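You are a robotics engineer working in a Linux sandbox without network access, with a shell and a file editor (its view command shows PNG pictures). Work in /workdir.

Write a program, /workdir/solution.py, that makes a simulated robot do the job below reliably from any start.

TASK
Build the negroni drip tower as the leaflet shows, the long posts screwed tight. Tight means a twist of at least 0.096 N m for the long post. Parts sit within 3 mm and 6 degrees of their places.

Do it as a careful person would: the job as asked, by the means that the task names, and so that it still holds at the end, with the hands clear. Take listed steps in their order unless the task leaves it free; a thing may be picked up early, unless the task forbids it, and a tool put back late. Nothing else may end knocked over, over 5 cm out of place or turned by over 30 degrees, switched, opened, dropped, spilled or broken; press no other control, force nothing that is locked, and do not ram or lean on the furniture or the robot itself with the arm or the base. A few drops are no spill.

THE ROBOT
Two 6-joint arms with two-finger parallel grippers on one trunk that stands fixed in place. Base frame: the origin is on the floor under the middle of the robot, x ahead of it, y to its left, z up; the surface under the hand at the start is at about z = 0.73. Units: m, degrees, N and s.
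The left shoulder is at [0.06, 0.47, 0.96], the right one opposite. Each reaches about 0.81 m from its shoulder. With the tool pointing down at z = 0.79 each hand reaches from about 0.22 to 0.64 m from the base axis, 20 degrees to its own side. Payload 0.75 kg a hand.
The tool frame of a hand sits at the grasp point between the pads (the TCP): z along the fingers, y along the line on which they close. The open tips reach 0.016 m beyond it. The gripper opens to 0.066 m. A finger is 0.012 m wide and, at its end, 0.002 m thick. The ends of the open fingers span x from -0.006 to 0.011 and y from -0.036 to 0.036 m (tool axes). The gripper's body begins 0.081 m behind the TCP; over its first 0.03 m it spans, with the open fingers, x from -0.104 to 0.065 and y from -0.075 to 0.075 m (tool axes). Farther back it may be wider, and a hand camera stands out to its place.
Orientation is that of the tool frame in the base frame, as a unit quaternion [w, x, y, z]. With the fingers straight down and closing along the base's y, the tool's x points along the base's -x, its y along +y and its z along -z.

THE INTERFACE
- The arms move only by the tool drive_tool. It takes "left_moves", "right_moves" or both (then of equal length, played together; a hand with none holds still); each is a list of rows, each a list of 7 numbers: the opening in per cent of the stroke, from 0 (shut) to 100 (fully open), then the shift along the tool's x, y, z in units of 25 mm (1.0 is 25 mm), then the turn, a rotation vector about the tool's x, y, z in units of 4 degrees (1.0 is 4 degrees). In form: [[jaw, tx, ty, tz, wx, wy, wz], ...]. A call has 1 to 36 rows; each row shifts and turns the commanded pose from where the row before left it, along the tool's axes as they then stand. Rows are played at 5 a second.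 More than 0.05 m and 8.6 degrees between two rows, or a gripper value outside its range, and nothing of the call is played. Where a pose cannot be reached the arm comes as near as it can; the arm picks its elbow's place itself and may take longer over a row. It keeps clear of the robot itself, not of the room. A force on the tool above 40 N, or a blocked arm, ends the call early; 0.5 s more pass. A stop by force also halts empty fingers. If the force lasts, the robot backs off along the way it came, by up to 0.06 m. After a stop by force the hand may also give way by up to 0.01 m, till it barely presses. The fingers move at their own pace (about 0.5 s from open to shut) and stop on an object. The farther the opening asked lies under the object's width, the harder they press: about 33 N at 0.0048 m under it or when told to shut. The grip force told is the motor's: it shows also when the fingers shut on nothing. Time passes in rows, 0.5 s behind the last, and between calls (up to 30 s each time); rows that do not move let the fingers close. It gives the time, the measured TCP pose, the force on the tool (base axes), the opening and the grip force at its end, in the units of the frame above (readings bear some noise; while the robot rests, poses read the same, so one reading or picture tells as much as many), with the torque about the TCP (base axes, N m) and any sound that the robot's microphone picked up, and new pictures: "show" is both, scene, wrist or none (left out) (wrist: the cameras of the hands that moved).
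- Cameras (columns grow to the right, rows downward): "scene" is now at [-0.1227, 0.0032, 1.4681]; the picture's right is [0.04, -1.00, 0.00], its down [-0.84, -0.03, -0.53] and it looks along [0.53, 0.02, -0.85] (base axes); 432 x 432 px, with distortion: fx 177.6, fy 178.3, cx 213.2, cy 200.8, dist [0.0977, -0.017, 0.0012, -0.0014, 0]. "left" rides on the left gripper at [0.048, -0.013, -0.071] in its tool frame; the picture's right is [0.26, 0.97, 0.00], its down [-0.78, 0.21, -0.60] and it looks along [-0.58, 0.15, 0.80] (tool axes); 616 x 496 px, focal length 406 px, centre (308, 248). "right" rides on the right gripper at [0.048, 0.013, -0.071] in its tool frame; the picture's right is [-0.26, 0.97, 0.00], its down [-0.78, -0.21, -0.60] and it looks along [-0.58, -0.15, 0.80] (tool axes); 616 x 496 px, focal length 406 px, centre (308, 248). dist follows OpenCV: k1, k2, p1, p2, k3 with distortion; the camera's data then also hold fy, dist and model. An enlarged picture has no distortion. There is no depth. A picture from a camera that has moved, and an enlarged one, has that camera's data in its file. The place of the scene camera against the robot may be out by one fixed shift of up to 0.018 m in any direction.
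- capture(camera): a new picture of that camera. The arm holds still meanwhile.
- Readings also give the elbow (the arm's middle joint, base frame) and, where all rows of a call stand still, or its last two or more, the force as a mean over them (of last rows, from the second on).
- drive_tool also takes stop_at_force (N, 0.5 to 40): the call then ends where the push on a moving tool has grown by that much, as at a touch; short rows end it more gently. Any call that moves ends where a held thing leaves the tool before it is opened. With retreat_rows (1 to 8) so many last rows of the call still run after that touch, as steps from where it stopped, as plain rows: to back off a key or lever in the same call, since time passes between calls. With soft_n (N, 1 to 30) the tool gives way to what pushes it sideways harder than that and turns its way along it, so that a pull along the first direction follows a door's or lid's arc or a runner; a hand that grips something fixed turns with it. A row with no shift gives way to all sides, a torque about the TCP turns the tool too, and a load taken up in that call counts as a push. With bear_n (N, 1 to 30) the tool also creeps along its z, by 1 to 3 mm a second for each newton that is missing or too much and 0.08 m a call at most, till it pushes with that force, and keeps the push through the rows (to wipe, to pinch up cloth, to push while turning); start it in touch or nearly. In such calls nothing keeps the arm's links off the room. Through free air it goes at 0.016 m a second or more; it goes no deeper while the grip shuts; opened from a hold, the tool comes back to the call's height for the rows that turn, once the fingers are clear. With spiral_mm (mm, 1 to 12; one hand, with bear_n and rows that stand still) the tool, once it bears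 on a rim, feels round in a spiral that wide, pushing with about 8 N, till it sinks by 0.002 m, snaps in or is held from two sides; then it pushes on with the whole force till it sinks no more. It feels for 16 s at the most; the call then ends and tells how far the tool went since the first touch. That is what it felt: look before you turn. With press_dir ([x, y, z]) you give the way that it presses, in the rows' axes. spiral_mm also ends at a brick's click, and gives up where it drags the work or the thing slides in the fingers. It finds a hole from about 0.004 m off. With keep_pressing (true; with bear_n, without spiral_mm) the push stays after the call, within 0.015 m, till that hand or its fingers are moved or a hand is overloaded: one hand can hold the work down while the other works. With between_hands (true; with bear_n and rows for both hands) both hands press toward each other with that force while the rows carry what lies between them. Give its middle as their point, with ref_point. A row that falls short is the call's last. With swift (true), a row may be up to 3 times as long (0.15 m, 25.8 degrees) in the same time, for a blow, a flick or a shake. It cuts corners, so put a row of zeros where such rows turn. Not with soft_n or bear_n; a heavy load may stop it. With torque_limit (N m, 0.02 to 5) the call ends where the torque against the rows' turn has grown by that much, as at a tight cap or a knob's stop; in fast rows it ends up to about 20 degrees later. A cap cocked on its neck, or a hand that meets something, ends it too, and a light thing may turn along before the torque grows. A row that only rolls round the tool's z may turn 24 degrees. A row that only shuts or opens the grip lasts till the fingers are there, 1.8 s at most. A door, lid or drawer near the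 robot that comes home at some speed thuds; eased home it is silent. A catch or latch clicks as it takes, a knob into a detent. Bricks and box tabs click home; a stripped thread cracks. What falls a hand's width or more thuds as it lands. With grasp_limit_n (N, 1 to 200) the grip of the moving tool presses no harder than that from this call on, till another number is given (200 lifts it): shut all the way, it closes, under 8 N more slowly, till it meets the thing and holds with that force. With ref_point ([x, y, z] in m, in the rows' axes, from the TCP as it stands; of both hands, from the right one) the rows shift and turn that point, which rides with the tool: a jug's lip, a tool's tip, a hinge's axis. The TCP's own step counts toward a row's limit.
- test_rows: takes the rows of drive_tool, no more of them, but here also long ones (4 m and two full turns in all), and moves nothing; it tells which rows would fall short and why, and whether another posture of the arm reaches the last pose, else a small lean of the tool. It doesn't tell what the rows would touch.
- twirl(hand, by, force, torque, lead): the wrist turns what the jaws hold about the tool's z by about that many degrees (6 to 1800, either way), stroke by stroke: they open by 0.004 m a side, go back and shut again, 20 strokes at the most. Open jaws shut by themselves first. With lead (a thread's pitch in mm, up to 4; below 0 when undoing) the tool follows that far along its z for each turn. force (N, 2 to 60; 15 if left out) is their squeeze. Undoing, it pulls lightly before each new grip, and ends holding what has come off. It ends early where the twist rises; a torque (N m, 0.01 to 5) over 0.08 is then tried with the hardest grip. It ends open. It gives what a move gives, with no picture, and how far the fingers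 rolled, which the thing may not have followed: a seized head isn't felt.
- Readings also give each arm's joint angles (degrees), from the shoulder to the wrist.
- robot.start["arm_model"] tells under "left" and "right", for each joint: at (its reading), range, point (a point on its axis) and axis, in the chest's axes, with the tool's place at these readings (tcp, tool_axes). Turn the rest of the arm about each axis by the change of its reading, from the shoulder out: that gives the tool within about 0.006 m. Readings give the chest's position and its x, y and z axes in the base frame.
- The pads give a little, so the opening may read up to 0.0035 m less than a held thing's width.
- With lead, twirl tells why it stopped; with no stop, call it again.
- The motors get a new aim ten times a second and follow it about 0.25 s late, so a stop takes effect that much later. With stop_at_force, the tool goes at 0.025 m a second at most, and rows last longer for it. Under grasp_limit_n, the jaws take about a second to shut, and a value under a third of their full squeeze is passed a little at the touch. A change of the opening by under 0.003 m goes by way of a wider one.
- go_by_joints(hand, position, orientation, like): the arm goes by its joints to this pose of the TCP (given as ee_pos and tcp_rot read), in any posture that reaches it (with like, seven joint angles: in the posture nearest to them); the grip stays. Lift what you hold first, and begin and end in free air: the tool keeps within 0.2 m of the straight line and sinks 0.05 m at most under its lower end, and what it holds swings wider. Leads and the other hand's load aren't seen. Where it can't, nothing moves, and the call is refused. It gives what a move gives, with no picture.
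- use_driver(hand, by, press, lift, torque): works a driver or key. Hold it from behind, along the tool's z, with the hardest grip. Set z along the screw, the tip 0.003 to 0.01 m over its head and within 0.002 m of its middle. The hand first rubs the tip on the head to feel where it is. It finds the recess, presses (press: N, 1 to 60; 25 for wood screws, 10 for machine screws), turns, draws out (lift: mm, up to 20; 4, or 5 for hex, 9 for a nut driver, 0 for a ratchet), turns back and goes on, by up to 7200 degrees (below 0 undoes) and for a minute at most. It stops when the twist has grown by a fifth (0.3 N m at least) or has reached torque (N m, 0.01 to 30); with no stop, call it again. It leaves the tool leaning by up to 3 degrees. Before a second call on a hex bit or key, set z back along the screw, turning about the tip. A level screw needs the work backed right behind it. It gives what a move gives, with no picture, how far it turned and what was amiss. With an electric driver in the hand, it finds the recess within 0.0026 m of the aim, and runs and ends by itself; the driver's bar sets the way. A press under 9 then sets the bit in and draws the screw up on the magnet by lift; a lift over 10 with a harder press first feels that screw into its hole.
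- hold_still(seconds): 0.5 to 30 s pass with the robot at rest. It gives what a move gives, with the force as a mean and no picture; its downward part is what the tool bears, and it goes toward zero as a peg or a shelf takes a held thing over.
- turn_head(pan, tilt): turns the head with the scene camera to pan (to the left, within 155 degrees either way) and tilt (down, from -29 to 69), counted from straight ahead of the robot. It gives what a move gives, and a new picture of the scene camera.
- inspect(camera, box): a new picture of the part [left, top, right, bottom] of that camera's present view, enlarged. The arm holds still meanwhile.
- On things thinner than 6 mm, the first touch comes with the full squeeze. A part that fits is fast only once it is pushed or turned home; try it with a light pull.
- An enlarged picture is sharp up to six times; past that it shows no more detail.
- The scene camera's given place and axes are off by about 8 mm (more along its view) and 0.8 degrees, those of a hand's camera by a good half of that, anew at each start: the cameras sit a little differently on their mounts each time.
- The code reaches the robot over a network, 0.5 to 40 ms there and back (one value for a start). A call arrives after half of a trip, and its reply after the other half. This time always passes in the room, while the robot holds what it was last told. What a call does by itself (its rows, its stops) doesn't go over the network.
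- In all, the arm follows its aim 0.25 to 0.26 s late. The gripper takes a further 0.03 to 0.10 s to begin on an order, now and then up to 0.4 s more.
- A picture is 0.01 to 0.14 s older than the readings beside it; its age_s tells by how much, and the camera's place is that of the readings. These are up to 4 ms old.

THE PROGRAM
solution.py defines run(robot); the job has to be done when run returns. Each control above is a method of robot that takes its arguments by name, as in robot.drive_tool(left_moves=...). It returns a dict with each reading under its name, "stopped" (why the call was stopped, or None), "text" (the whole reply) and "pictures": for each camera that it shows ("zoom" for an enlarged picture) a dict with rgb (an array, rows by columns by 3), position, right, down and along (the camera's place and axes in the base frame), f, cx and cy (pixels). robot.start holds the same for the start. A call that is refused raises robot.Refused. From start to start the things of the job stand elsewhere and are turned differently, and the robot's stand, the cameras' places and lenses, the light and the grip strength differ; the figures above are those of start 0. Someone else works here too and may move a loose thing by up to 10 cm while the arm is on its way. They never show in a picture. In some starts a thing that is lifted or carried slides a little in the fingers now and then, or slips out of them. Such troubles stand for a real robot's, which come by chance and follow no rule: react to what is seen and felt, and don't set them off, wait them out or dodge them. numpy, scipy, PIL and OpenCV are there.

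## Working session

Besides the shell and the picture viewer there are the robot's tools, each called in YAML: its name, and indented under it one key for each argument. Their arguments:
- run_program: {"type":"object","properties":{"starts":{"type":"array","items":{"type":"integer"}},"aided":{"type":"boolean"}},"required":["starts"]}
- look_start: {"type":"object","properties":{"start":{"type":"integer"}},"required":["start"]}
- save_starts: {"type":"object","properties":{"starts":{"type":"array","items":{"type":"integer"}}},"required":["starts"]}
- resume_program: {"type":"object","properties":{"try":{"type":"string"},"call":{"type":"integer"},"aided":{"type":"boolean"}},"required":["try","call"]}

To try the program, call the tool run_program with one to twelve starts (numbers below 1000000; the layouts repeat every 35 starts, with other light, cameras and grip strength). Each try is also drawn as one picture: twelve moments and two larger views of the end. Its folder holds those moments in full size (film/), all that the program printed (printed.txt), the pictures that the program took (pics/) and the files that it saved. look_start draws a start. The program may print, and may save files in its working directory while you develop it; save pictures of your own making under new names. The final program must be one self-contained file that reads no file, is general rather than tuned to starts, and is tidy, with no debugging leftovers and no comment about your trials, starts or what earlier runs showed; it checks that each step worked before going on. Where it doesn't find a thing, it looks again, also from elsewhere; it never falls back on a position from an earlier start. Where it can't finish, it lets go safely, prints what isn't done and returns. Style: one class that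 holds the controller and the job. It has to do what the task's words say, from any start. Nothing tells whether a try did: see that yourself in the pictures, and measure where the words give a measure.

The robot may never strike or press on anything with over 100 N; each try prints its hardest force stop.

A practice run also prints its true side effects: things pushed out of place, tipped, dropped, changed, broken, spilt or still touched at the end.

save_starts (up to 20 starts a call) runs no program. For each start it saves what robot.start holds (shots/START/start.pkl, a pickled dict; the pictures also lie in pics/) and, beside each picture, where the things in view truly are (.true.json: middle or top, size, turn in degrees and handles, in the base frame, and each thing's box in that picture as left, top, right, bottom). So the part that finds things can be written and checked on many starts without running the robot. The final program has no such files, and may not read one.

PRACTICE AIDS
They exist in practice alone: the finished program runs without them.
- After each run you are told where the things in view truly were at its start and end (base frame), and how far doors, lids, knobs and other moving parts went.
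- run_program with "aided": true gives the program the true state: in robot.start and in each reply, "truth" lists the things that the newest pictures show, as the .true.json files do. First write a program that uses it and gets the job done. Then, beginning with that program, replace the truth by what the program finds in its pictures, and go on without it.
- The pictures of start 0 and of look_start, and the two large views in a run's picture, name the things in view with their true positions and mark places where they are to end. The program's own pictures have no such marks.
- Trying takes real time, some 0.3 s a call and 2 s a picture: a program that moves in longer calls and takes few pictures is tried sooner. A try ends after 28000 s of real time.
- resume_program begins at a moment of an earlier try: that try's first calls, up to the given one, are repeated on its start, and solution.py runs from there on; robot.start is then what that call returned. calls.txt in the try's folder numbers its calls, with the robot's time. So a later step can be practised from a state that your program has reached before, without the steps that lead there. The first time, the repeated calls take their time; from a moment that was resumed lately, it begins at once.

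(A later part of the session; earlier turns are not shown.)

```bash
cd /workdir && cat src/d_hands.py && cat dev/ed.py && cat dev/mk.sh && cat dev/lint.py
```

```text
    # ------------------------------------------------------------ planning grasps

    def grasps(self, name, start, width, lowest, top, upended=False):
        """Yields a cost, a key shared by grasps that differ only by a turn about the thing's axis, and a tool pose.

        A far or upended thing gets a finer choice, and under a lying one the fingertips stay off the table.
        """
        thing = self.things[name]
        flip = shift(z=thing.shape.height) @ turn(0, np.pi) if upended else np.eye(4)
        start = start @ flip
        lying = tilt_of(start) > 15 * DEG
        fine = upended or min(from_shoulder(hand, start[:3, 3])[0] for hand in SIDE) > 670
        if thing.shape.round:
            turns = np.arange(0, 360, 7.5 if fine else 15) * DEG + lying * np.arctan2(start[2, 1], start[2, 0])
            keys = [(tilt, 0, 0, 0) for tilt in (0, 10, 20, 30, 40, 50, 60, 75, 90, 105, 120)]
            bands = (99, 12, 8.5) if fine else (12,)
            keys += [(tilt, 0, max(top - lowest - band, 0), 0) for band in bands
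                     for tilt in (range(28, 66, 3) if fine else (35, 45, 55)) if band == 99 or top - lowest > band + 1]
        else:
            turns = (0, np.pi)
            variants = [(0, 0, 0), (-22, 0, 0), (22, 0, 0), (0, 5, 0), (0, 3, -5), (0, 3, 5), (0, 3, -10), (0, 3, 10)]
            keys = [(tilt, *variant) for tilt in (0, 10, 20, 30, 40) for variant in variants]
        keys = sorted({(way * tilt, *variant) for tilt, *variant in keys for way in (-1, 1)})
        for key in keys:
            tilt, along, higher, lean = key
            cos, corner = max(np.cos(tilt * DEG), 0), 5 * abs(np.sin(tilt * DEG))
            floor = lowest + higher
            depth = np.clip((top - 2 - floor - corner) / max(cos, 0.6), 4, 12 if cos > 0.5 else 7)
            if lying:
                depth = min(depth, max(4.0, (width / 2 - 3 - 5.5 * cos) / max(corner / 5, 0.1)))
            height = min(floor + depth * cos + corner, top - 1) if cos > 0.4 else (floor + top) / 2
            pad = shift(0 if thing.kind == "long post" else -PAD_X, 0, depth - PAD_TIP)
            cost = (tilt / 28) ** 2 + (tilt > 0) + abs(along) / 12 + min(higher, 5) + abs(lean) / 2
            for angle in turns:
                knob_hidden = 1 + np.cos(angle) + (90 if upended else 6) * np.sin(angle) ** 4 if name == "valve" else 0
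                yield (cost + knob_hidden, (*key, upended), flip @ turn(2, angle) @ shift(along, 0, height)
                       @ turn(1, np.pi + tilt * DEG) @ turn(0, lean * DEG) @ pad)

    def strain(self, hand, tool, rise):
        """How awkward it is to work at this tool pose, lift from it and draw back; with the joint readings."""
        readings = []
        for frame in (tool, shift(z=rise) @ tool, tool @ shift(z=-BACK)):
            readings.append(self.joints_at(hand, frame))
            if joint_room(readings[-1]) < -2 * DEG or np.abs(readings[-1] - readings[0]).max() > 50 * DEG:
                return np.inf, None
        q = readings[0] / DEG
        tight = max(0, 22 - min(joint_room(reading) for reading in readings) / DEG)
        return (tight / 11) ** 2 + (max(0, 60 - q[2]) / 20) ** 2 + (q[3] / 50) ** 2 + (q[5] / 130) ** 2, readings

    def crowding(self, hand, readings, jaw, around):
        gaps = [self.gaps(hand, q, jaw, around) for q in readings]
        if min(gap.min() for gap in gaps) < 4:
            return np.inf
        return sum((np.maximum(16 - gap, 0) ** 2 / 70 + np.maximum(7 - gap, 0) ** 2 / 2).sum() for gap in gaps)

    def plan_place(self, name, hand, width, grasp, goal, around):
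        """The cost of the easiest of a goal's poses for a thing held so, and that pose.

        A thing that is laid down is turned about its axis so that the fingers stay level.
        """
        frames, points = goal.frames, self.things[name].shape.points
        if tilt_of(frames[0]) > 15 * DEG:
            spins = [turn(2, np.arctan2(grasp[0, 1], grasp[1, 1]) + half) for half in (0, np.pi)]
            spin = min(spins, key=lambda spin: (frames[0] @ spin @ grasp)[2, 2])
            rise = apply(frames[0], points)[:, 2].min() - apply(frames[0] @ spin, points)[:, 2].min()
            frames = [shift(z=rise) @ frame @ spin for frame in frames]
        options = [(*self.strain(hand, frame @ grasp, goal.depth + HOVER), frame) for frame in frames
                   if (frame @ grasp)[2, 2] < -0.2]
        best = np.inf, None
        for cost, readings, frame in sorted(options, key=lambda option: option[0]):
            if cost >= best[0]:
                break
            cost += self.crowding(hand, readings, opening_for(width), around)
            if cost < best[0]:
                best = cost, frame
        return best

    def picks(self, name, start):
        """The ways within reach to grip a thing at this pose, the easiest first. Their crowding is left open."""
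        form, result = self.things[name].shape, []
        for grip in form.grips + form.head_grips * bool(tilt_of(start) > UPENDED):
            for hand, (cost, key, grasp) in itertools.product(SIDE, self.grasps(name, start, *grip)):
                tool = start @ grasp
                strain, readings = self.strain(hand, tool, LIFT) if abs(tool[2, 1]) < 0.35 and tool[2, 2] < -0.2 else (0, None)
                if readings:
                    result.append(Record(cost=cost + strain + 10 * abs(tool[2, 1]), hand=hand, width=grip[0], grasp=grasp,
                                         key=(hand, grip[0], key), readings=readings, crowding=None))
        return sorted(result, key=lambda pick: pick.cost)

    def plan_move(self, name, picks, goal, least=np.inf):
        """The best of these picks to take a thing to a goal, with the whole cost; None where none costs less than this."""
        own = surround([cloud(self.things[name].shape.points)])
        around = {hand: self.surroundings(hand, but=[name], parked=True) for hand in SIDE}
        best, placings = None, {}
        for pick in picks:
            hand, width, grasp = pick.hand, pick.width, pick.grasp
            if pick.cost + (pick.crowding or 0) >= least:
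                continue
            if pick.key not in placings or len(goal.frames) <= 2:
                free = min(body_gaps(body, grasp, own)[0] for body in HAND) >= 4
                placings[pick.key] = self.plan_place(name, hand, width, grasp, goal, around[hand])[0] if free else np.inf
            cost = pick.cost + placings[pick.key]
            if cost < least:
                if pick.crowding is None:
                    pick.crowding = self.crowding(hand, pick.readings, opening_for(width), around[hand])
                if cost + pick.crowding < least:
                    least = cost + pick.crowding
                    best = Record(cost=least, hand=hand, grasp=grasp, width=width)
        return best

    # ------------------------------------------------------------ looking

    def study(self, view, names):
        """Fits these things to a view, and then the others that it shows. Gives the support of all."""
        support = self.observe(view, names)
        return self.observe(view, self.known(but=names)) | support

    def refit(self, view, names, loosen, ways, good):
        """Fits things as they were and, unless that fit is good, again with their pose loosened in these ways.

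        Each way comes with the gain by which it has to do better. Gives the support, and whether the things have moved.
        """
        before, best = self.saved(), (self.observe(view, names), False, self.saved())
        for way, gain in ways:
            if mean_support(best[0], good) < good:
                self.restore(before)
                loosen(way)
                moved = self.observe(view, names)
                if any(moved.values()) and mean_support(moved, good) > max(mean_support(best[0], good) + gain, 0.42):
                    best = moved, True, self.saved()
        self.restore(best[2])
        return best[:2]

    def check_grip(self, view, name):
        """Fits a held thing. Gives whether it has slid in the fingers, as a post may do by a long way."""
        def loosen(sunk):
            self.put(name, self.grasp_of(name) @ shift(z=-sunk), SLID, self.things[name].parent, pivot=(PAD_X, 0, 8))

        ways = [(0, 0.07)] + [(sunk, 0.12) for sunk in (9, 18, 27, 36) if name in RACKED]
        return self.refit(view, [name], loosen, ways, good=0.93)[1]

    def tower(self):
        return [name for name, thing in self.things.items() if "base" in (name, thing.parent)]

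    def uncovered(self):
        """The parts in the tower that have no other above them."""
        parts = [name for name in SEATS if self.things[name].parent == "base"]
        return [name for k, name in enumerate(parts)
                if not any(name in SHELVES or other in SHELVES or SEATS[other][0] == SEATS[name][0] for other in parts[k + 1:])]

    def check_tower(self, view):
        """Fits the tower, which may have crept a little or been pushed. Gives the support of its parts."""
        self.doubt("base", CREPT)
        support = self.refit(view, self.tower(), lambda way: self.doubt("base", way), [(PUSHED, 0.12)], good=0.7)[0]
        held = self.arms[view.camera].held
        through_glass = held and self.things[held].shape.glass
        if max((value for value in support.values() if value is not None), default=1.0) < (0.18 if through_glass else 0.35):
            self.miss("base")
        return support

    def viewpoints(self, hand, point, distances, count):
        """Yields joint readings at which the hand's camera looks at a point, with the camera's place."""
        bearing = from_shoulder(hand, point)[1]
        for sideways, outward, roll in self.random.normal((0, -10, 0), (22, 25, 75), (count, 3)) * DEG:
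            aim = turn(2, bearing) @ turn(0, sideways) @ turn(1, np.pi - outward) @ turn(2, roll) @ CAMERA_ON_HAND[hand]
            camera = pose(aim[:3, :3], point) @ turn(0, 9 * DEG) @ shift(z=-self.random.uniform(*distances)) @ turn(0, -9 * DEG)
            q = self.joints_at(hand, camera @ inverse(CAMERA_ON_HAND[hand]))
            if joint_room(q) > 4 * DEG and abs(q[3]) < 70 * DEG and unit(camera[:3, 3] - point)[2] > 0.45:
                yield q, camera[:3, 3]

    def free_views(self, options, margin):
        """Yields those of the options (merit, hand, joint readings, ...) where the arm has room, the best first."""
        around = {hand: self.surroundings(hand, parked=True) for hand in SIDE}
        for option in sorted(options, key=lambda option: -option[0]):
            hand, q = option[1:3]
            if links(hand, q)[-1][0, 3] > 170 and self.gaps(hand, q, OPEN, around[hand]).min() > margin + 10:
                yield option

    def visit(self, options, margin):
        """Goes to the best free one of the options and gives the view from there."""
        for _, hand, q in self.free_views(options, margin):
            self.park(OTHER[hand])
            self.arms[hand].jaw = OPEN
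            self.travel(hand, q, margin)
            return self.hand_view(hand)
        raise Failure("there is no free place to look from")

    def look_at(self, points, merit, name=None, distance=210):
        """A view of some points of a thing, from about this distance. The merit rates the direction to the camera."""
        centre = points.mean(0)
        options = [(merit(unit(eye - centre)) - np.abs(q - self.arms[hand].q).max() / 15 - farther / 100, hand, q, eye)
                   for hand in SIDE for farther, count in ((0, 900), (60, 300), (120, 300))
                   for q, eye in self.viewpoints(hand, centre, distance + farther + np.array([-28, 30]), count)]
        view = self.visit([(rating - 2 * self.screened(eye, points, name)[1].mean(), hand, q)
                           for rating, hand, q, eye in itertools.islice(self.free_views(options, 28), 150)], 28)
        self.observe(view, self.boards(), least=0.6)
        return view

    def boards(self):
        return [name for name in self.known(but=["leaflet"]) if not self.things[name].shape.round]

    def replay(self, hand, state, shots):
        """Fits the boards afresh to views, each with its joint readings. Gives the mean support and the unknowns."""
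        arm, supports = self.arms[hand], []
        self.restore(state)
        now = arm.q
        for view, arm.q in shots:
            self.forget(arm.jitter, JITTER)
            supports.append(mean_support(self.observe(view, self.boards()), 0.0))
        arm.q = now
        return np.mean(supports), self.mean

    def calibrate(self, hand):
        """Looks at the boards from the places that tell most about the errors of the arm and its camera.

        A wrong first fit would mislead all later ones, so each view gets its turn as the first.
        """
        before, shots = self.saved(), []
        for _ in range(7):
            options = []
            for name in set(self.boards()) - {"shelf rest"}:
                frame, change = self.locate(name)
                centre = frame @ shift(z=self.things[name].shape.height)
                for q, _ in self.viewpoints(hand, centre[:3, 3], (200, 340), 300 if name == "base" else 120):
                    rows = adjoint(inverse(centre)) @ (change - self.locate_camera(hand, q)[1])
                    rows /= np.array([0.4 * DEG] * 3 + [0.7] * 3)[:, None]
                    gain = np.linalg.slogdet(np.eye(6) + rows @ self.covariance @ rows.T)[1]
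                    options.append((gain - np.abs(q - self.arms[hand].q).max() / 3 + (name == "base"), hand, q))
            shots.append((self.visit(options, 55), self.arms[hand].q))
            fits = [self.replay(hand, before, shots[k:] + shots[:k]) for k in range(len(shots))]
            best_mean = max(fits, key=lambda fit: fit[0])[1]
            self.replay(hand, (best_mean, *before[1:]), shots)

    # ------------------------------------------------------------ picking and placing

    def look_before(self, hand, name):
        """Makes sure, from close by, that a thing is still there, unless it has just been found again at this very place."""
        thing = self.things[name]
        found_again = any(norm((hint - self.where(name))[:3, 3]) < 6 for hint in thing.hints[:1])
        self.doubt(name, [0, 0, 0 if thing.shape.round else 0.5 * DEG, 1.5, 1.5, 0])
        support = self.study(self.hand_view(hand), [name])[name]
        if support is not None and support < thing.shape.least_support and not found_again:
            self.miss(name)

    def pick(self, name, plan):
        """Looks at a thing from close by, grips it and lifts it."""
        hand, grasp, arm = plan.hand, plan.grasp, self.arms[plan.hand]
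        self.park(OTHER[hand])
        arm.width, arm.jaw = plan.width, opening_for(plan.width)
        self.travel(hand, self.joints_at(hand, self.where(name) @ grasp @ shift(z=-BACK)))
        self.look_before(hand, name)
        tool = self.where(name) @ grasp
        self.slide(hand, tool @ shift(z=-0.6 * BACK))
        self.slide(hand, tool, pace=8)
        self.settle(hand, tool, tolerance=0.9, tries=3)
        self.grip(name, hand)
        self.slide(hand, shift(z=LIFT) @ self.where(hand), pace=7, free=False)

    def grip(self, name, hand):
        """Shuts the fingers on a thing, which they centre and more or less square between them."""
        arm, thing = self.arms[hand], self.things[name]
        self.set_jaw(hand, 0)
        if not -5 < arm.gap - arm.width < 2.5:
            self.set_jaw(hand, opening_for(arm.width))
            self.miss(name)
        frame, across = inverse(self.where(hand)) @ self.where(name), np.array([0.0, 1.0, 0.0])
        pad = apply(inverse(frame), (PAD_X, 0, 8))
        touch = pad * ((0, 0, 1) if thing.shape.round else (1, 0, 1))
        side = unit(frame[1, :3] * (1, 1, 0)) if thing.shape.round else across * np.sign(frame[1, 1])
        squaring = np.cross(frame[:3, :3] @ side, across)
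        squared = nudge([*squaring, 0, 0, 0]) @ frame
        squared[:3, 3] += apply(frame, touch) * (1, 0, 1) - apply(squared, touch)
        thing.hints = [self.where(name)]
        self.put(name, squared, np.add(IN_HAND, [*0.6 * np.abs(squaring), 0, 0, 0]), hand, pivot=(PAD_X, 0, 8))
        if name == "valve":
            spin = thing.index[2]
            self.covariance[spin, spin] += (4 * DEG) ** 2
        arm.held = name

    def release(self, hand, parent, frame):
        """Opens the fingers and draws the hand back. The thing is taken to rest in its parent at this pose."""
        arm, name = self.arms[hand], self.arms[hand].held
        self.put(name, frame, [0.4 * DEG, 0.4 * DEG, 0, 0.6, 0.6, 0.4], parent)
        arm.held = None
        self.set_jaw(hand, opening_for(arm.width))
        self.slide(hand, self.where(hand) @ shift(z=-BACK), pace=8, free=False)

    def tool_for(self, name, frame):
        """The tool pose that brings a held thing to this pose."""
        return frame @ inverse(self.grasp_of(name))

    def carry_low(self, name, frame):
        """Keeps a held thing near the table on its way to the foot of the tower, so that it could not fall far."""
        hand, form = self.things[name].parent, self.things[name].shape
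        around, away = self.surroundings(hand), (self.where(name) - frame)[:3, 3] * (1, 1, 0)
        for height, distance, swing in itertools.product((40, 65), (110, 140, 170), (0, -25, 25)):
            via = shift(*apply(turn(2, swing * DEG), distance * unit(away))) @ frame
            via[2, 3] += TABLE + height - apply(via, form.points)[:, 2].min()
            q = self.joints_at(hand, self.tool_for(name, via))
            if norm(away) > distance + 50 and frame[2, 3] > via[2, 3] + 30 and joint_room(q) > 0:
                if self.gaps(hand, q, self.arms[hand].gap, around, self.load(hand)).min() > 24:
                    return self.travel(hand, q, margin=18)

    def hover(self, name, goal):
        """Carries a held thing to just above its goal. Gives the pose it is to get, within the goal's parent."""
        hand, before = self.things[name].parent, self.where(name)
        self.check_grip(self.hand_view(hand), name)
        sunk = (before - self.where(name))[2, 3]
        if sunk > 10:
            self.slide(hand, shift(z=sunk) @ self.where(hand), pace=7, free=False)
        grasp = inverse(self.grasp_of(name))
        for fall in (0,) if goal.parent else (0, 4, 9):
            raised = Record(depth=goal.depth, frames=[shift(z=fall) @ frame for frame in goal.frames])
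            frame = self.plan_place(name, hand, self.arms[hand].width, grasp, raised, self.surroundings(hand))[1]
            if frame is not None:
                break
        else:
            raise Failure(f"the {name} cannot be set down as it is held")
        seat = inverse(self.where(goal.parent)) @ frame
        self.things[name].hints.append(frame)
        if goal.parent:
            self.carry_low(name, frame)
        self.travel(hand, self.joints_at(hand, shift(z=goal.depth + HOVER) @ self.tool_for(name, frame)))
        return seat

    def lower(self, name, goal, seat, aside, swing):
        """Lines a held thing up over its seat by sight and lets it down. Gives how much too high it stays.

        While it enters, it is swung to and fro about its axis, so that it slides down the chamfers.
        """
        hand = self.things[name].parent

        def tool(height, angle=0.0):
            return self.tool_for(name, shift(*aside, height) @ self.where(goal.parent) @ seat @ turn(2, angle))

        while swing > 0.2 * DEG and min(joint_room(self.joints_at(hand, tool(0, way * swing))) for way in (-1, 1)) < 0:
            swing /= 2
        for height in (13, 7) if goal.parent else (13,):
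            view = self.hand_view(hand)
            slid = self.check_grip(view, name)
            if goal.parent:
                self.check_tower(view)
            if slid:
                self.slide(hand, tool(goal.depth + 18), pace=5)
            self.slide(hand, tool(goal.depth + height), pace=5)
        for height in (5, 4, 3.5, 3) if goal.parent else ():
            if height < 5 and norm(self.offset(name, goal, seat)[:2] - aside) < 0.6:
                break
            self.follow(hand, [self.joints_at(hand, tool(goal.depth + height))])
        height = self.offset(name, goal, seat)[2]
        for _ in range(5):
            entering = height > goal.depth - 5 and goal.parent
            end = max(min(goal.depth, height) - 7, -3) if entering else -3
            rows = 16 if entering and swing else int((height - end) / 3) + 1
            path = [tool(height + (end - height) * k / rows, bool(entering) * swing * np.sin(k * np.pi / 4))
                    for k in range(1, rows + 1)]
            self.follow(hand, [self.joints_at(hand, frame) for frame in path], free=False)
            self.check_grip(self.hand_view(hand), name)
            last, (*aside, height) = height, self.offset(name, goal, seat)
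            if height < 1.8 or height > last - 1 or not goal.parent:
                break
        return height

    def offset(self, name, goal, seat):
        return (self.where(name) - self.where(goal.parent) @ seat)[:3, 3]
def sub(f,a,b,n=1):
    f=f if '/' in f else __import__('glob').glob(f'/workdir/src/{f}_*.py')[0]
    s=open(f).read();assert s.count(a)>=1,(f,a);assert n==0 or s.count(a)==1,('many',f,a);open(f,'w').write(s.replace(a,b))
def cut(f,a,b,new):
    "replace from the start of a up to (not including) b"
    f=f if '/' in f else __import__('glob').glob(f'/workdir/src/{f}_*.py')[0]
    s=open(f).read();i=s.index(a);j=s.index(b,i+1) if b else len(s);open(f,'w').write(s[:i]+new+s[j:])
#!/bin/bash
# usage: mk.sh main.py  -> solution.py with dev hooks
cd /workdir; cat src/[a-y]_*.py dev/hooks.py dev/$1 > solution.py; python3 -m py_compile solution.py
import ast,sys,glob,builtins,re
src=''.join(open(f).read() for f in sorted(glob.glob('/workdir/src/[a-z]_*.py')));T=ast.parse(src)
stored={n.id for n in ast.walk(T) if isinstance(n,ast.Name) and isinstance(n.ctx,ast.Store)}|{n.name for n in ast.walk(T) if isinstance(n,(ast.FunctionDef,ast.ClassDef))}|{n.arg for n in ast.walk(T) if isinstance(n,ast.arg)}|{(a.asname or a.name) for n in ast.walk(T) if isinstance(n,(ast.Import,ast.ImportFrom)) for a in n.names}|{n.name for n in ast.walk(T) if isinstance(n,ast.ExceptHandler)}
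loaded={n.id for n in ast.walk(T) if isinstance(n,ast.Name) and isinstance(n.ctx,ast.Load)}
print('undefined',loaded-stored-set(dir(builtins)))
attrs={n.attr for n in ast.walk(T) if isinstance(n,ast.Attribute) and isinstance(n.ctx,ast.Load)}
C=[n for n in T.body if isinstance(n,ast.ClassDef)][-1];M={n.name for n in C.body if isinstance(n,ast.FunctionDef)}
selfs=lambda ctx:{n.attr for n in ast.walk(T) if isinstance(n,ast.Attribute) and isinstance(n.value,ast.Name) and n.value.id=='self' and isinstance(n.ctx,ctx)}
print('no attr',selfs(ast.Load)-M-selfs(ast.Store),'unused methods',M-attrs-{'__init__'})
top={n.name for n in T.body if isinstance(n,ast.FunctionDef)}|{x.id for n in T.body if isinstance(n,ast.Assign) for x in ast.walk(n) if isinstance(x,ast.Name) and isinstance(x.ctx,ast.Store)}
print('unused top',top-loaded-{'run'},'lines',src.count('\n'),'long',sum(len(l)>130 for l in src.split('\n')))
```

```bash
cd /workdir && sed -n '/def undone/,$p' src/g_job.py && cat src/z_run.py && grep -n "class Failure" -A4 src/*.py && sed -n '1,110p' src/e_survey.py && cat dev/hooks.py dev/j1.py
```

```text
    def undone(self):
        return [name for name in SEATS if self.things[name].parent != "base"
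                or self.things[name].kind == "long post" and not self.things[name].tight]

    def work(self):
        """Does all that is still to do."""
        if self.label_side is None:
            self.find_label()
        for name in self.waiting()[:1]:
            if self.misfit(name) < 2.5:
                self.check_seat(name)
        if len(self.waiting()) == len(SEATS):
            self.bring_base()
        self.site, awkward = self.where("base"), self.waiting()
        while self.undone():
            name = self.undone()[0]
            awkward = self.look_ahead(awkward)
            if name in self.waiting():
                self.install(name)
            else:
                self.screw_in(name)

    def put_down(self, name):
        """Sets a held thing down on the table, upright if it can be, or else back where it was picked."""
        form, hand = self.things[name].shape, self.things[name].parent
        around, grasp = self.surroundings(hand), inverse(self.grasp_of(name))
        choices = [[shift(*spot) @ resting(form, tilt, yaw * DEG) for yaw in range(0, 360, 15)]
                   for tilt in (0, *form.leanings) for spot in self.free_spots(name)]
        for frames in choices + [self.things[name].hints[:1]]:
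            goal = Record(parent=None, depth=0, frames=frames)
            if self.plan_place(name, hand, self.arms[hand].width, grasp, goal, around)[0] < 30:
                return self.set_aside(name, goal)
        raise Failure(f"there is no place to put the {name} down")

    def withdraw(self):
        """After a trouble: sees what the hands still hold, sets it down and gets them clear."""
        self.take(self.robot.hold_still(seconds=0.5))
        for hand, arm in self.arms.items():
            if arm.held and arm.gap < arm.width - 6:
                self.lose(arm.held)
                arm.held = None
            if np.abs(arm.q - PARKED).max() > 4 * DEG:
                self.renew_command(hand)
                if not arm.held:
                    self.set_jaw(hand, arm.gap + (12 if arm.gap < arm.jaw + 3 else 16))
                tool = self.where(hand)
                away = shift(z=LIFT) @ tool if arm.held else tool @ shift(z=-BACK)
                if self.gaps(hand, arm.q, arm.gap, self.surroundings(hand), self.load(hand)).min() < 10:
                    self.slide(hand, away, pace=7, free=False)
            if arm.held:
                self.put_down(arm.held)
            self.park(hand)

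    def build(self):
        """Does the job, taking stock anew after each trouble and at the end."""
        trouble, troubles = None, (Failure, self.robot.Refused, ValueError, IndexError, RuntimeError, cv2.error)
        for _ in range(MOST_TROUBLES):
            try:
                self.withdraw()
                self.survey()
                if not self.undone():
                    self.withdraw()
                    print("The tower is built.")
                    return
                self.work()
            except troubles as error:
                trouble = error
        try:
            self.withdraw()
        except troubles as error:
            print("The hands are not clear:", error)
        print(f"Not done: {', '.join(self.undone()) or 'the last check'} ({trouble})")


def run(robot):
    TowerBuilder(robot).build()
src/b_sight.py:108:class Failure(Exception):
src/b_sight.py-109-    """A step could not be done."""
src/b_sight.py-110-
src/b_sight.py-111-
src/b_sight.py-112-class TowerBuilder:

    # ------------------------------------------------------------ finding things

    def enlarge(self, middle):
        """An enlarged picture of the scene camera about a sight line, given by its slopes to the right and down."""
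        lens, square = self.scene.lens, np.dot(middle, middle)
        k1, k2 = lens["dist"][:2]
        pixel = np.array(middle) * (1 + k1 * square + k2 * square ** 2) * lens["f"] + (lens["cx"], lens["cy"])
        reach = int(TILE * (1 + 2 * k1 * square) * lens["f"]) + 1
        pixel = np.clip(pixel, reach, np.array(lens["rgb"].shape[1::-1]) - reach).astype(int)
        return self.robot.inspect(camera="scene", box=np.r_[pixel - reach, pixel + reach].tolist())["pictures"]["zoom"]

    def panorama(self):
        """A sharp view of the whole table, put together from enlarged pictures of the scene camera."""
        for hand in SIDE:
            self.park(hand)
        self.scene.lens = self.robot.turn_head(pan=0, tilt=50)["pictures"]["scene"]
        self.view_of("scene", self.scene.lens)
        extent = project(Record(f=1.0, centre=0.0), self.scene.given, WORKSPACE)
        low, high, f = extent.min(0), extent.max(0), 950.0
        size = tuple(((high - low) * f).astype(int))
        total, weights = np.zeros((size[1], size[0], 3), np.float32), np.full((size[1], size[0], 1), 1e-20, np.float32)
        middles = [np.linspace(a + TILE, b - TILE, int(np.ceil((b - a - 2 * TILE) / (1.8 * TILE))) + 1)
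                   for a, b in zip(low, high)]
        for middle in itertools.product(*middles):
            tile = self.enlarge(middle)
            scale = f / tile["f"]
            warp = np.c_[scale * np.eye(2), -low * f - scale * (np.array([tile["cx"], tile["cy"]]) - 0.5)]
            window = np.outer(*(np.bartlett(count) ** 4 for count in tile["rgb"].shape[:2]))
            weight = cv2.warpAffine(window.astype(np.float32), warp, size)[..., None]
            total += weight * cv2.warpAffine(tile["rgb"], warp, size, flags=cv2.INTER_CUBIC, borderMode=cv2.BORDER_REPLICATE)
            weights += weight
        rgb = np.round(total / weights).astype(np.uint8)
        return Record(camera="scene", rgb=rgb, image=colours(rgb), f=f, centre=-low * f)

    def over_table(self, points):
        """How far points lie inside the edge of the table, as far as the scene camera shows it."""
        camera = self.locate_camera("scene")[0]
        rays = self.table_rays @ camera[:3, :3].T
        corners = camera[:3, 3] + rays * (TABLE - camera[2, 3]) / np.minimum(rays[:, 2:], -1e-3)
        sides = ConvexHull(corners[:, :2]).equations
        return -(points[..., :2] @ sides[:, :2].T + sides[:, 2]).max(-1)

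    def sort_colours(self, view):
        """Gives a view its material maps, less what the known things explain."""
        view.materials = material_maps(view.image)
        if view.camera == "scene":
            contours = cv2.findContours(cv2.erode((view.materials["table"] > 0.9).astype(np.uint8), np.ones((5, 5))),
                                        cv2.RETR_EXTERNAL, cv2.CHAIN_APPROX_SIMPLE)[0]
            large = np.vstack([contour for contour in contours if cv2.contourArea(contour) > 5000])
            corners = cv2.approxPolyDP(cv2.convexHull(large), 2, True)[:, 0]
            self.table_rays = np.c_[(corners - view.centre) / view.f, np.ones(len(corners))]
            table = cv2.fillConvexPoly(np.zeros(view.image.shape[:2], np.float32), corners, 1)
            for material in ("paper", "steel", "china", "glass"):
                view.materials[material] *= table
        view.unexplained = {material: suited.copy() for material, suited in view.materials.items()}
        for name in self.known(but=["shelf rest"]):
            if self.in_view(view, name):
                self.explain(view, name)

    def explain(self, view, name):
        """Wipes a found thing out of the maps, so that no search starts within it."""
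        form = self.things[name].shape
        pixels = project(view, self.locate_camera(view.camera)[0], apply(self.where(name), form.body.points))
        outline = cv2.convexHull(np.clip(pixels, -9999, 9999).astype(np.int32))
        region = cv2.dilate(cv2.fillConvexPoly(np.zeros(view.image.shape[:2], np.uint8), outline, 1), np.ones((5, 5))) > 0
        its_own = region & (cv2.dilate(view.materials[form.material], np.ones((3, 3))) > 0.5)
        for material, suited in view.unexplained.items():
            if material == form.material or {material, form.material} <= {"dark wood", "copper", "brass", "steel"}:
                suited[region] = 0
            elif "glass" not in (material, form.material):
                suited[its_own] = 0

    def floors(self, name):
        """The heights on which a thing may rest, each with the board that bears it. Only a stray one is sought on boards."""
        if not self.things[name].hints:
            return [(TABLE + RAIL * (name in SHELVES), None)]
        return [(TABLE, None)] + [(self.where(board)[2, 3] + self.things[board].shape.height, board) for board in self.boards()]

    def within(self, board, points):
        """Whether points lie over or under a board."""
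        corners, local = self.things[board].shape.body.points, apply(inverse(self.where(board)), points)
        return (np.abs(local[..., :2]) < corners.max(0)[:2] + 4).all(-1)

    def seeds(self, view, form, suited, level, floor, board):
        """Places on a floor over which, at this level, the picture suits a shape's material."""
        camera = self.locate_camera(view.camera)[0]
        xs, ys = np.meshgrid(np.arange(160, 880, 3.0), np.arange(-720, 780, 3.0))
        points = np.stack([xs, ys, 0 * xs + floor + level], axis=-1)
        seen = sample(np.pad(suited, 1), project(view, camera, points) + 1) * ((points - camera[:3, 3]) @ camera[:3, 2] > 30)
        seen *= self.within(board, points) if board else (self.over_table(points) > 0) | (xs < 230)
        screens = [(PLATE, np.eye(4))] + [(SHAPES[name].body, self.where(name)) for name in self.known() if name == "leaflet"]
        for body, frame in screens + (self.bodies(view.camera)[:2] if view.camera in SIDE else []):
            back, some = inverse(frame), seen > 0
            seen[some] *= ~behind(body, apply(back, camera[:3, 3]), apply(back, points[some]), 6.0)
        much, result = cv2.GaussianBlur(seen, (0, 0), min(form.radius / 7, 20)), []
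        while len(result) < (3 if board else 6) * (1 + form.glass) and much.max() > 0.1:
            row, column = np.unravel_index(much.argmax(), much.shape)
            result.append(points[row, column] * (1, 1, 0) + floor * UP)
            cv2.circle(much, (int(column), int(row)), int(form.radius / (3 if form.round and not form.glass else 4) + 3), 0, -1)
        return result

    def sweep(self, view, name, seed, suited, rests):
        """Tries a thing in each resting pose all round a place. Gives the best score and pose."""
        thing, camera = self.things[name], self.locate_camera(view.camera)[0]
        form, scale = thing.shape, view.f / norm(seed - camera[:3, 3])
        reach = 0.4 * form.radius + 9
        steps = np.linspace(-reach, reach, 31)
        offsets = np.array([(x, y) for x in steps for y in steps if np.hypot(x, y) <= reach], np.float32)
        middle, margin = project(view, camera, seed + form.centre * UP), 1.35 * scale * (reach + form.radius)


# ======== dev hooks
import pickle,time,traceback,os
cv2.setNumThreads(1);MOST_TROUBLES=7
np.set_printoptions(precision=2,suppress=True,linewidth=220)
KIND={'tower base':'base','copper funnel':'funnel','infusion chamber':'chamber','peel basket':'basket','drip spreader':'spreader','drip valve':'valve','reservoir lid':'lid'}
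LOG=open('log.txt','w')
def say(*a):
    print(*a,file=LOG,flush=True)
class Spy:
    def __init__(s,r):
        s.r=r;s.start=r.start;s.Refused=r.Refused;s.n=0;s.last=r.start;s.truth=[];s.note(r.start);s.pics=0
    def note(s,rep):
        for t in rep.get('truth') or ():
            t=dict(t,kind=KIND.get(t['name'],t['name']),c=1e3*np.array(t['centre']),n=s.n)
            twin=t['kind'] in('finial','long post','short post')
            old=[o for o in s.truth if o['kind']==t['kind']]
            if twin and len(old)==2: old=[min(old,key=lambda o:(o['n']==s.n,norm(o['c']-t['c'])>3,o['n'],norm(o['c']-t['c'])))]
            elif twin: old=[o for o in old if norm(o['c']-t['c'])<3]
            s.truth=[o for o in s.truth if not any(o is x for x in old)]+[t]
    def __getattr__(s,k):
        f=getattr(s.r,k)
        def g(**kw):
            rep=f(**kw);s.n+=1;s.last=rep;s.pics+=bool(rep.get('pictures'))
            extra=[l for l in rep['text'].split('\n') if not l.startswith(('left_','right_','chest','head','time_s'))]
            if rep.get('stopped') or any(w in ' '.join(extra) for w in('sound','heard','short','thud','crack')): say('  CALL',s.n,k,'|',rep.get('stopped'),'|',' | '.join(extra)[:400])
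            s.note(rep)
            return rep
        return g
def draw(b,view,names,gamma=.7,zoom=1):
    im=cv2.resize((255*(view.rgb/255.)**gamma).astype(np.uint8),None,fx=zoom,fy=zoom,interpolation=cv2.INTER_CUBIC)
    for n in names:
        o=b.outline(view,n)
        if len(o.points)==0: continue
        for u,bd in zip(b.trace(view,o).pixels,o.looks): cv2.circle(im,tuple(((u+.5)*zoom*16-8).astype(int)),11,[(0,255,255),(255,0,255),(255,255,0)][bd],-1,cv2.LINE_AA,4)
    return im
def calstr(b):
    return '\n'.join(f"{h} off {b.mean[a.offsets]/DEG} stand {b.mean[a.stand[:2]]/DEG} {b.mean[a.stand[3:]]} mount {b.mean[a.mount[:3]]/DEG} {b.mean[a.mount[3:]]}" for h,a in b.arms.items())+f"\nscene {b.mean[b.scene.mount[:3]]/DEG} {b.mean[b.scene.mount[3:]]}"
def ps(T): return f"[{T[0,3]:.1f} {T[1,3]:.1f} {T[2,3]:.1f} y{yaw_of(T)/DEG:.0f} t{tilt_of(T)/DEG:.1f}]"
def middle(b,n):
    f=b.things[n].shape;return apply(b.where(n),f.centre*(0,0,1) if f.round else f.centre)
def versus(b,n):
    c=middle(b,n);ts=[t for t in b.robot.truth if t['kind']==b.things[n].kind]
    if not ts: return f'{n} {ps(b.where(n))}'
    t=min(ts,key=lambda t:norm(t['c']-c));y=f" dyaw{wrap(yaw_of(b.where(n))-t['yaw']*DEG,np.pi)/DEG:.1f}" if n=='valve' or not b.things[n].shape.round else ''
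    return f"{n} {np.round(c).astype(int)} err{np.round(c-t['c']).astype(int)} t{tilt_of(b.where(n))/DEG:.0f}/{t['tilt']}{y}"+(' (old)' if t['n']<b.robot.n-1 else '')+(' LOST' if b.things[n].lost else '')
def snapshot(b,tag):
    os.makedirs('st',exist_ok=True)
    d={k:v for k,v in b.__dict__.items() if k not in('robot','things')}
    d['things']={n:Record(**{k:v for k,v in t.__dict__.items() if k!='shape'}) for n,t in b.things.items()}
    pickle.dump(d,open(f'st/{b.robot.n:04d}_{tag}.pkl','wb'))
def reload(b,path):
    import glob;path=glob.glob('/workdir/runs/'+path)[0];b.robot.n=int(os.path.basename(path)[:4])
    d=pickle.load(open(path,'rb'));b.__dict__.update(d)
    for t in b.things.values(): t.shape=SHAPES[t.kind]
class Dev(TowerBuilder):
    def observe(s,view,names,*a,**k):
        old={n:s.where(n) for n in names}
        r=super().observe(view,names,*a,**k);seen=[n for n in r if r[n] is not None]
        if seen:
            say('  see',s.robot.n,view.camera,' '.join(f"{n.replace(' ','')[:10]}:{r[n]:.2f}/{norm(s.where(n)[:3,3]-old[n][:3,3]):.1f}" for n in seen))
        return r
    def follow(s,hand,path,free=True):
        super().follow(hand,path,free);a=s.arms[hand];T=links(hand,path[-1])[-1]
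        say('  go',s.robot.n,hand[0],len(path),'q',np.round(path[-1]/DEG).astype(int),'err',a.read[:3,3]-T[:3,3],'%.2f'%(norm(rotation_between(a.read,T))/DEG),'F',a.force,'gap %.1f'%a.gap)
    def keep(s,view,tag=''):
        os.makedirs('vw',exist_ok=True);m,c,t=s.saved()
        pickle.dump((Record(camera=view.camera,png=cv2.imencode('.jpg',view.rgb[...,::-1],[1,97,cv2.IMWRITE_JPEG_SAMPLING_FACTOR,0x111111])[1],jpg=True,f=view.f,centre=view.centre),m,c.astype(np.float32),{n:Record(**{k:v for k,v in x.__dict__.items() if k!='shape'}) for n,x in t.items()},s.arms,Record(mount=s.scene.mount,given=s.scene.given),s.table_rays),open(f'vw/{s.robot.n:04d}{tag}.pkl','wb'))
    def drive(s,hand,commands,**k):
        if getattr(Dev,'pending',None): s.keep_after()
        return super().drive(hand,commands,**k)
    def keep_after(s):
        n,Dev.pending=Dev.pending,None;m,c,t=s.saved()
        pickle.dump((m,{n:Record(**{k:v for k,v in x.__dict__.items() if k!='shape'}) for n,x in t.items()}),open(f'vw/after{n:04d}.pkl','wb'))
    def hand_view(s,hand):
        v=super().hand_view(hand);s.keep(v);Dev.pending=s.robot.n;return v
    def scene_view(s,point):
        if getattr(Dev,'pending',None): s.keep_after()
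        x,y,z=apply(inverse(s.locate_camera("scene")[0]),point);v=s.view_of("scene",s.enlarge((x/z,y/z)));s.keep(v);Dev.pending=s.robot.n;return v
    def panorama(s):
        v=super().panorama();s.keep(v,'_pano');Dev.pending=s.robot.n;return v
    def roll(s,hand,angle,pace,**k):
        r=super().roll(hand,angle,pace,**k);say(('  roll' if 0<angle<1 else '  go roll')+' %.0f twist %.3f sq %.0f gap %.1f'%(angle/DEG,r,s.arms[hand].squeeze,s.arms[hand].gap));return r
def traced(name,snap=False):
    f=getattr(TowerBuilder,name)
    def g(s,*a,**k):
        if snap: snapshot(s,name)
        t=time.process_time();args=[x for x in a if isinstance(x,(str,int,float))];ind='' if snap else '  '
        if snap: say(f'{name}{args} call {s.robot.n} t={s.robot.last.get("time_s")} cpu={t:.0f}')
        try: r=f(s,*a,**k)
        except (Failure,s.robot.Refused) as e:
            if not getattr(e,'told',0): say(f'!! call {s.robot.n} {name}{args}',type(e).__name__,e,[x.name for x in traceback.extract_tb(e.__traceback__) if x.name!='g']);e.told=1
            raise
        if name=='pick': say('  held',a[1].hand,'tilt',round(180-tilt_of(a[1].grasp)/DEG),'gap %.1f cost %.0f'%(s.arms[a[1].hand].gap,a[1].cost))
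        elif name=='examine': say('  ex',s.robot.n,versus(s,a[0]))
        elif name=='check_seat': say('  seat',s.robot.n,versus(s,a[0]))
        elif name=='drag': say('  dragged',versus(s,'base'),'site',ps(s.site))
        elif name=='choose_site': say('  site',ps(s.where('base')),ps(s.site))
        elif name=='find_label': say('  label',s.label_side,versus(s,'base'));say(calstr(s))
        elif name=='misfit':
            if .7<r<5: say('  misfit',a[0],'%.2f'%r,ps(inverse(s.where('base')@shift(SEATS[a[0]][0],0,SEATS[a[0]][1]))@s.where(a[0])))
        elif name=='check_grip':
            if r: say('  slid',s.robot.n,a[1],ps(inverse(s.grasp_of(a[1]))))
        elif name=='twist_post':
            if r: say('  twist %.3f'%r,ps(s.where('base')))
        elif name=='lower': say('  lower',s.robot.n,a[0],'%.1f'%r)
        elif name=='find_all': say('  find_all',s.robot.n,'missing',s.missing())
        return r
    setattr(Dev,name,g)
for _n in "survey work withdraw relocate push drag install screw_in put_down scan dig_out".split(): traced(_n,True)
for _n in 'check_grip lower pick examine check_seat choose_site find_label misfit find_all'.split(): traced(_n)

def photo(b,tag,point,half=36):
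    p=b.robot.capture(camera='scene')['pictures']['scene'];v=b.view_of('scene',p);u=project(v,b.locate_camera('scene')[0],np.array(point,float))
    u=np.clip(u,half,431-half).astype(int);z=b.robot.inspect(camera='scene',box=[int(x) for x in (*(u-half),*(u+half))])['pictures']['zoom']
    cv2.imwrite(f'{tag}.png',z['rgb'][...,::-1]);return b.view_of('scene',z)
def finish(b,t0):
    snapshot(b,'end');say(calstr(b));say('END calls',b.robot.n,'pics',b.robot.pics,'cpu %.0f'%time.process_time(),'wall %.0f'%(time.time()-t0),'undone',b.undone(),'MB',__import__('resource').getrusage(0).ru_maxrss//1024)
    photo(b,'tower',b.where('base')[:3,3]+(0,0,150),62)
    B=[t for t in b.robot.truth if t['kind']=='base']
    if B:
        F=shift(*B[0]['c']-(0,0,13))@turn(2,B[0]['yaw']*DEG);out=[]
        for t in b.robot.truth:
            ns=[n for n in SEATS if b.things[n].kind==t['kind']]
            if ns:
                e=min((apply(inverse(F),t['c'])-(SEATS[n][0],0,SCREWED_HOME*(t['kind']=='long post') or SEATS[n][1])-b.things[n].shape.centre*(0,0,1) for n in ns),key=norm)
                y=wrap((t['yaw']-B[0]['yaw']-90*(t['kind']=='valve'))*DEG,np.pi)/DEG if t['kind'] in('valve',*SHELVES) else 0
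                if norm(e)>1.6 or t['tilt']>1 or abs(y)>1.5: out.append(f"{t['kind']}{np.round(e).astype(int)} t{t['tilt']} y{y:.0f}"+'(old)'*(t['n']<b.robot.n-2))
        say('OFF',out)
def run(robot):
    b=Dev(Spy(robot));t0=time.time()
    try: b.build()
    except Exception: say(traceback.format_exc());print(traceback.format_exc()[-400:])
    finish(b,t0)
```

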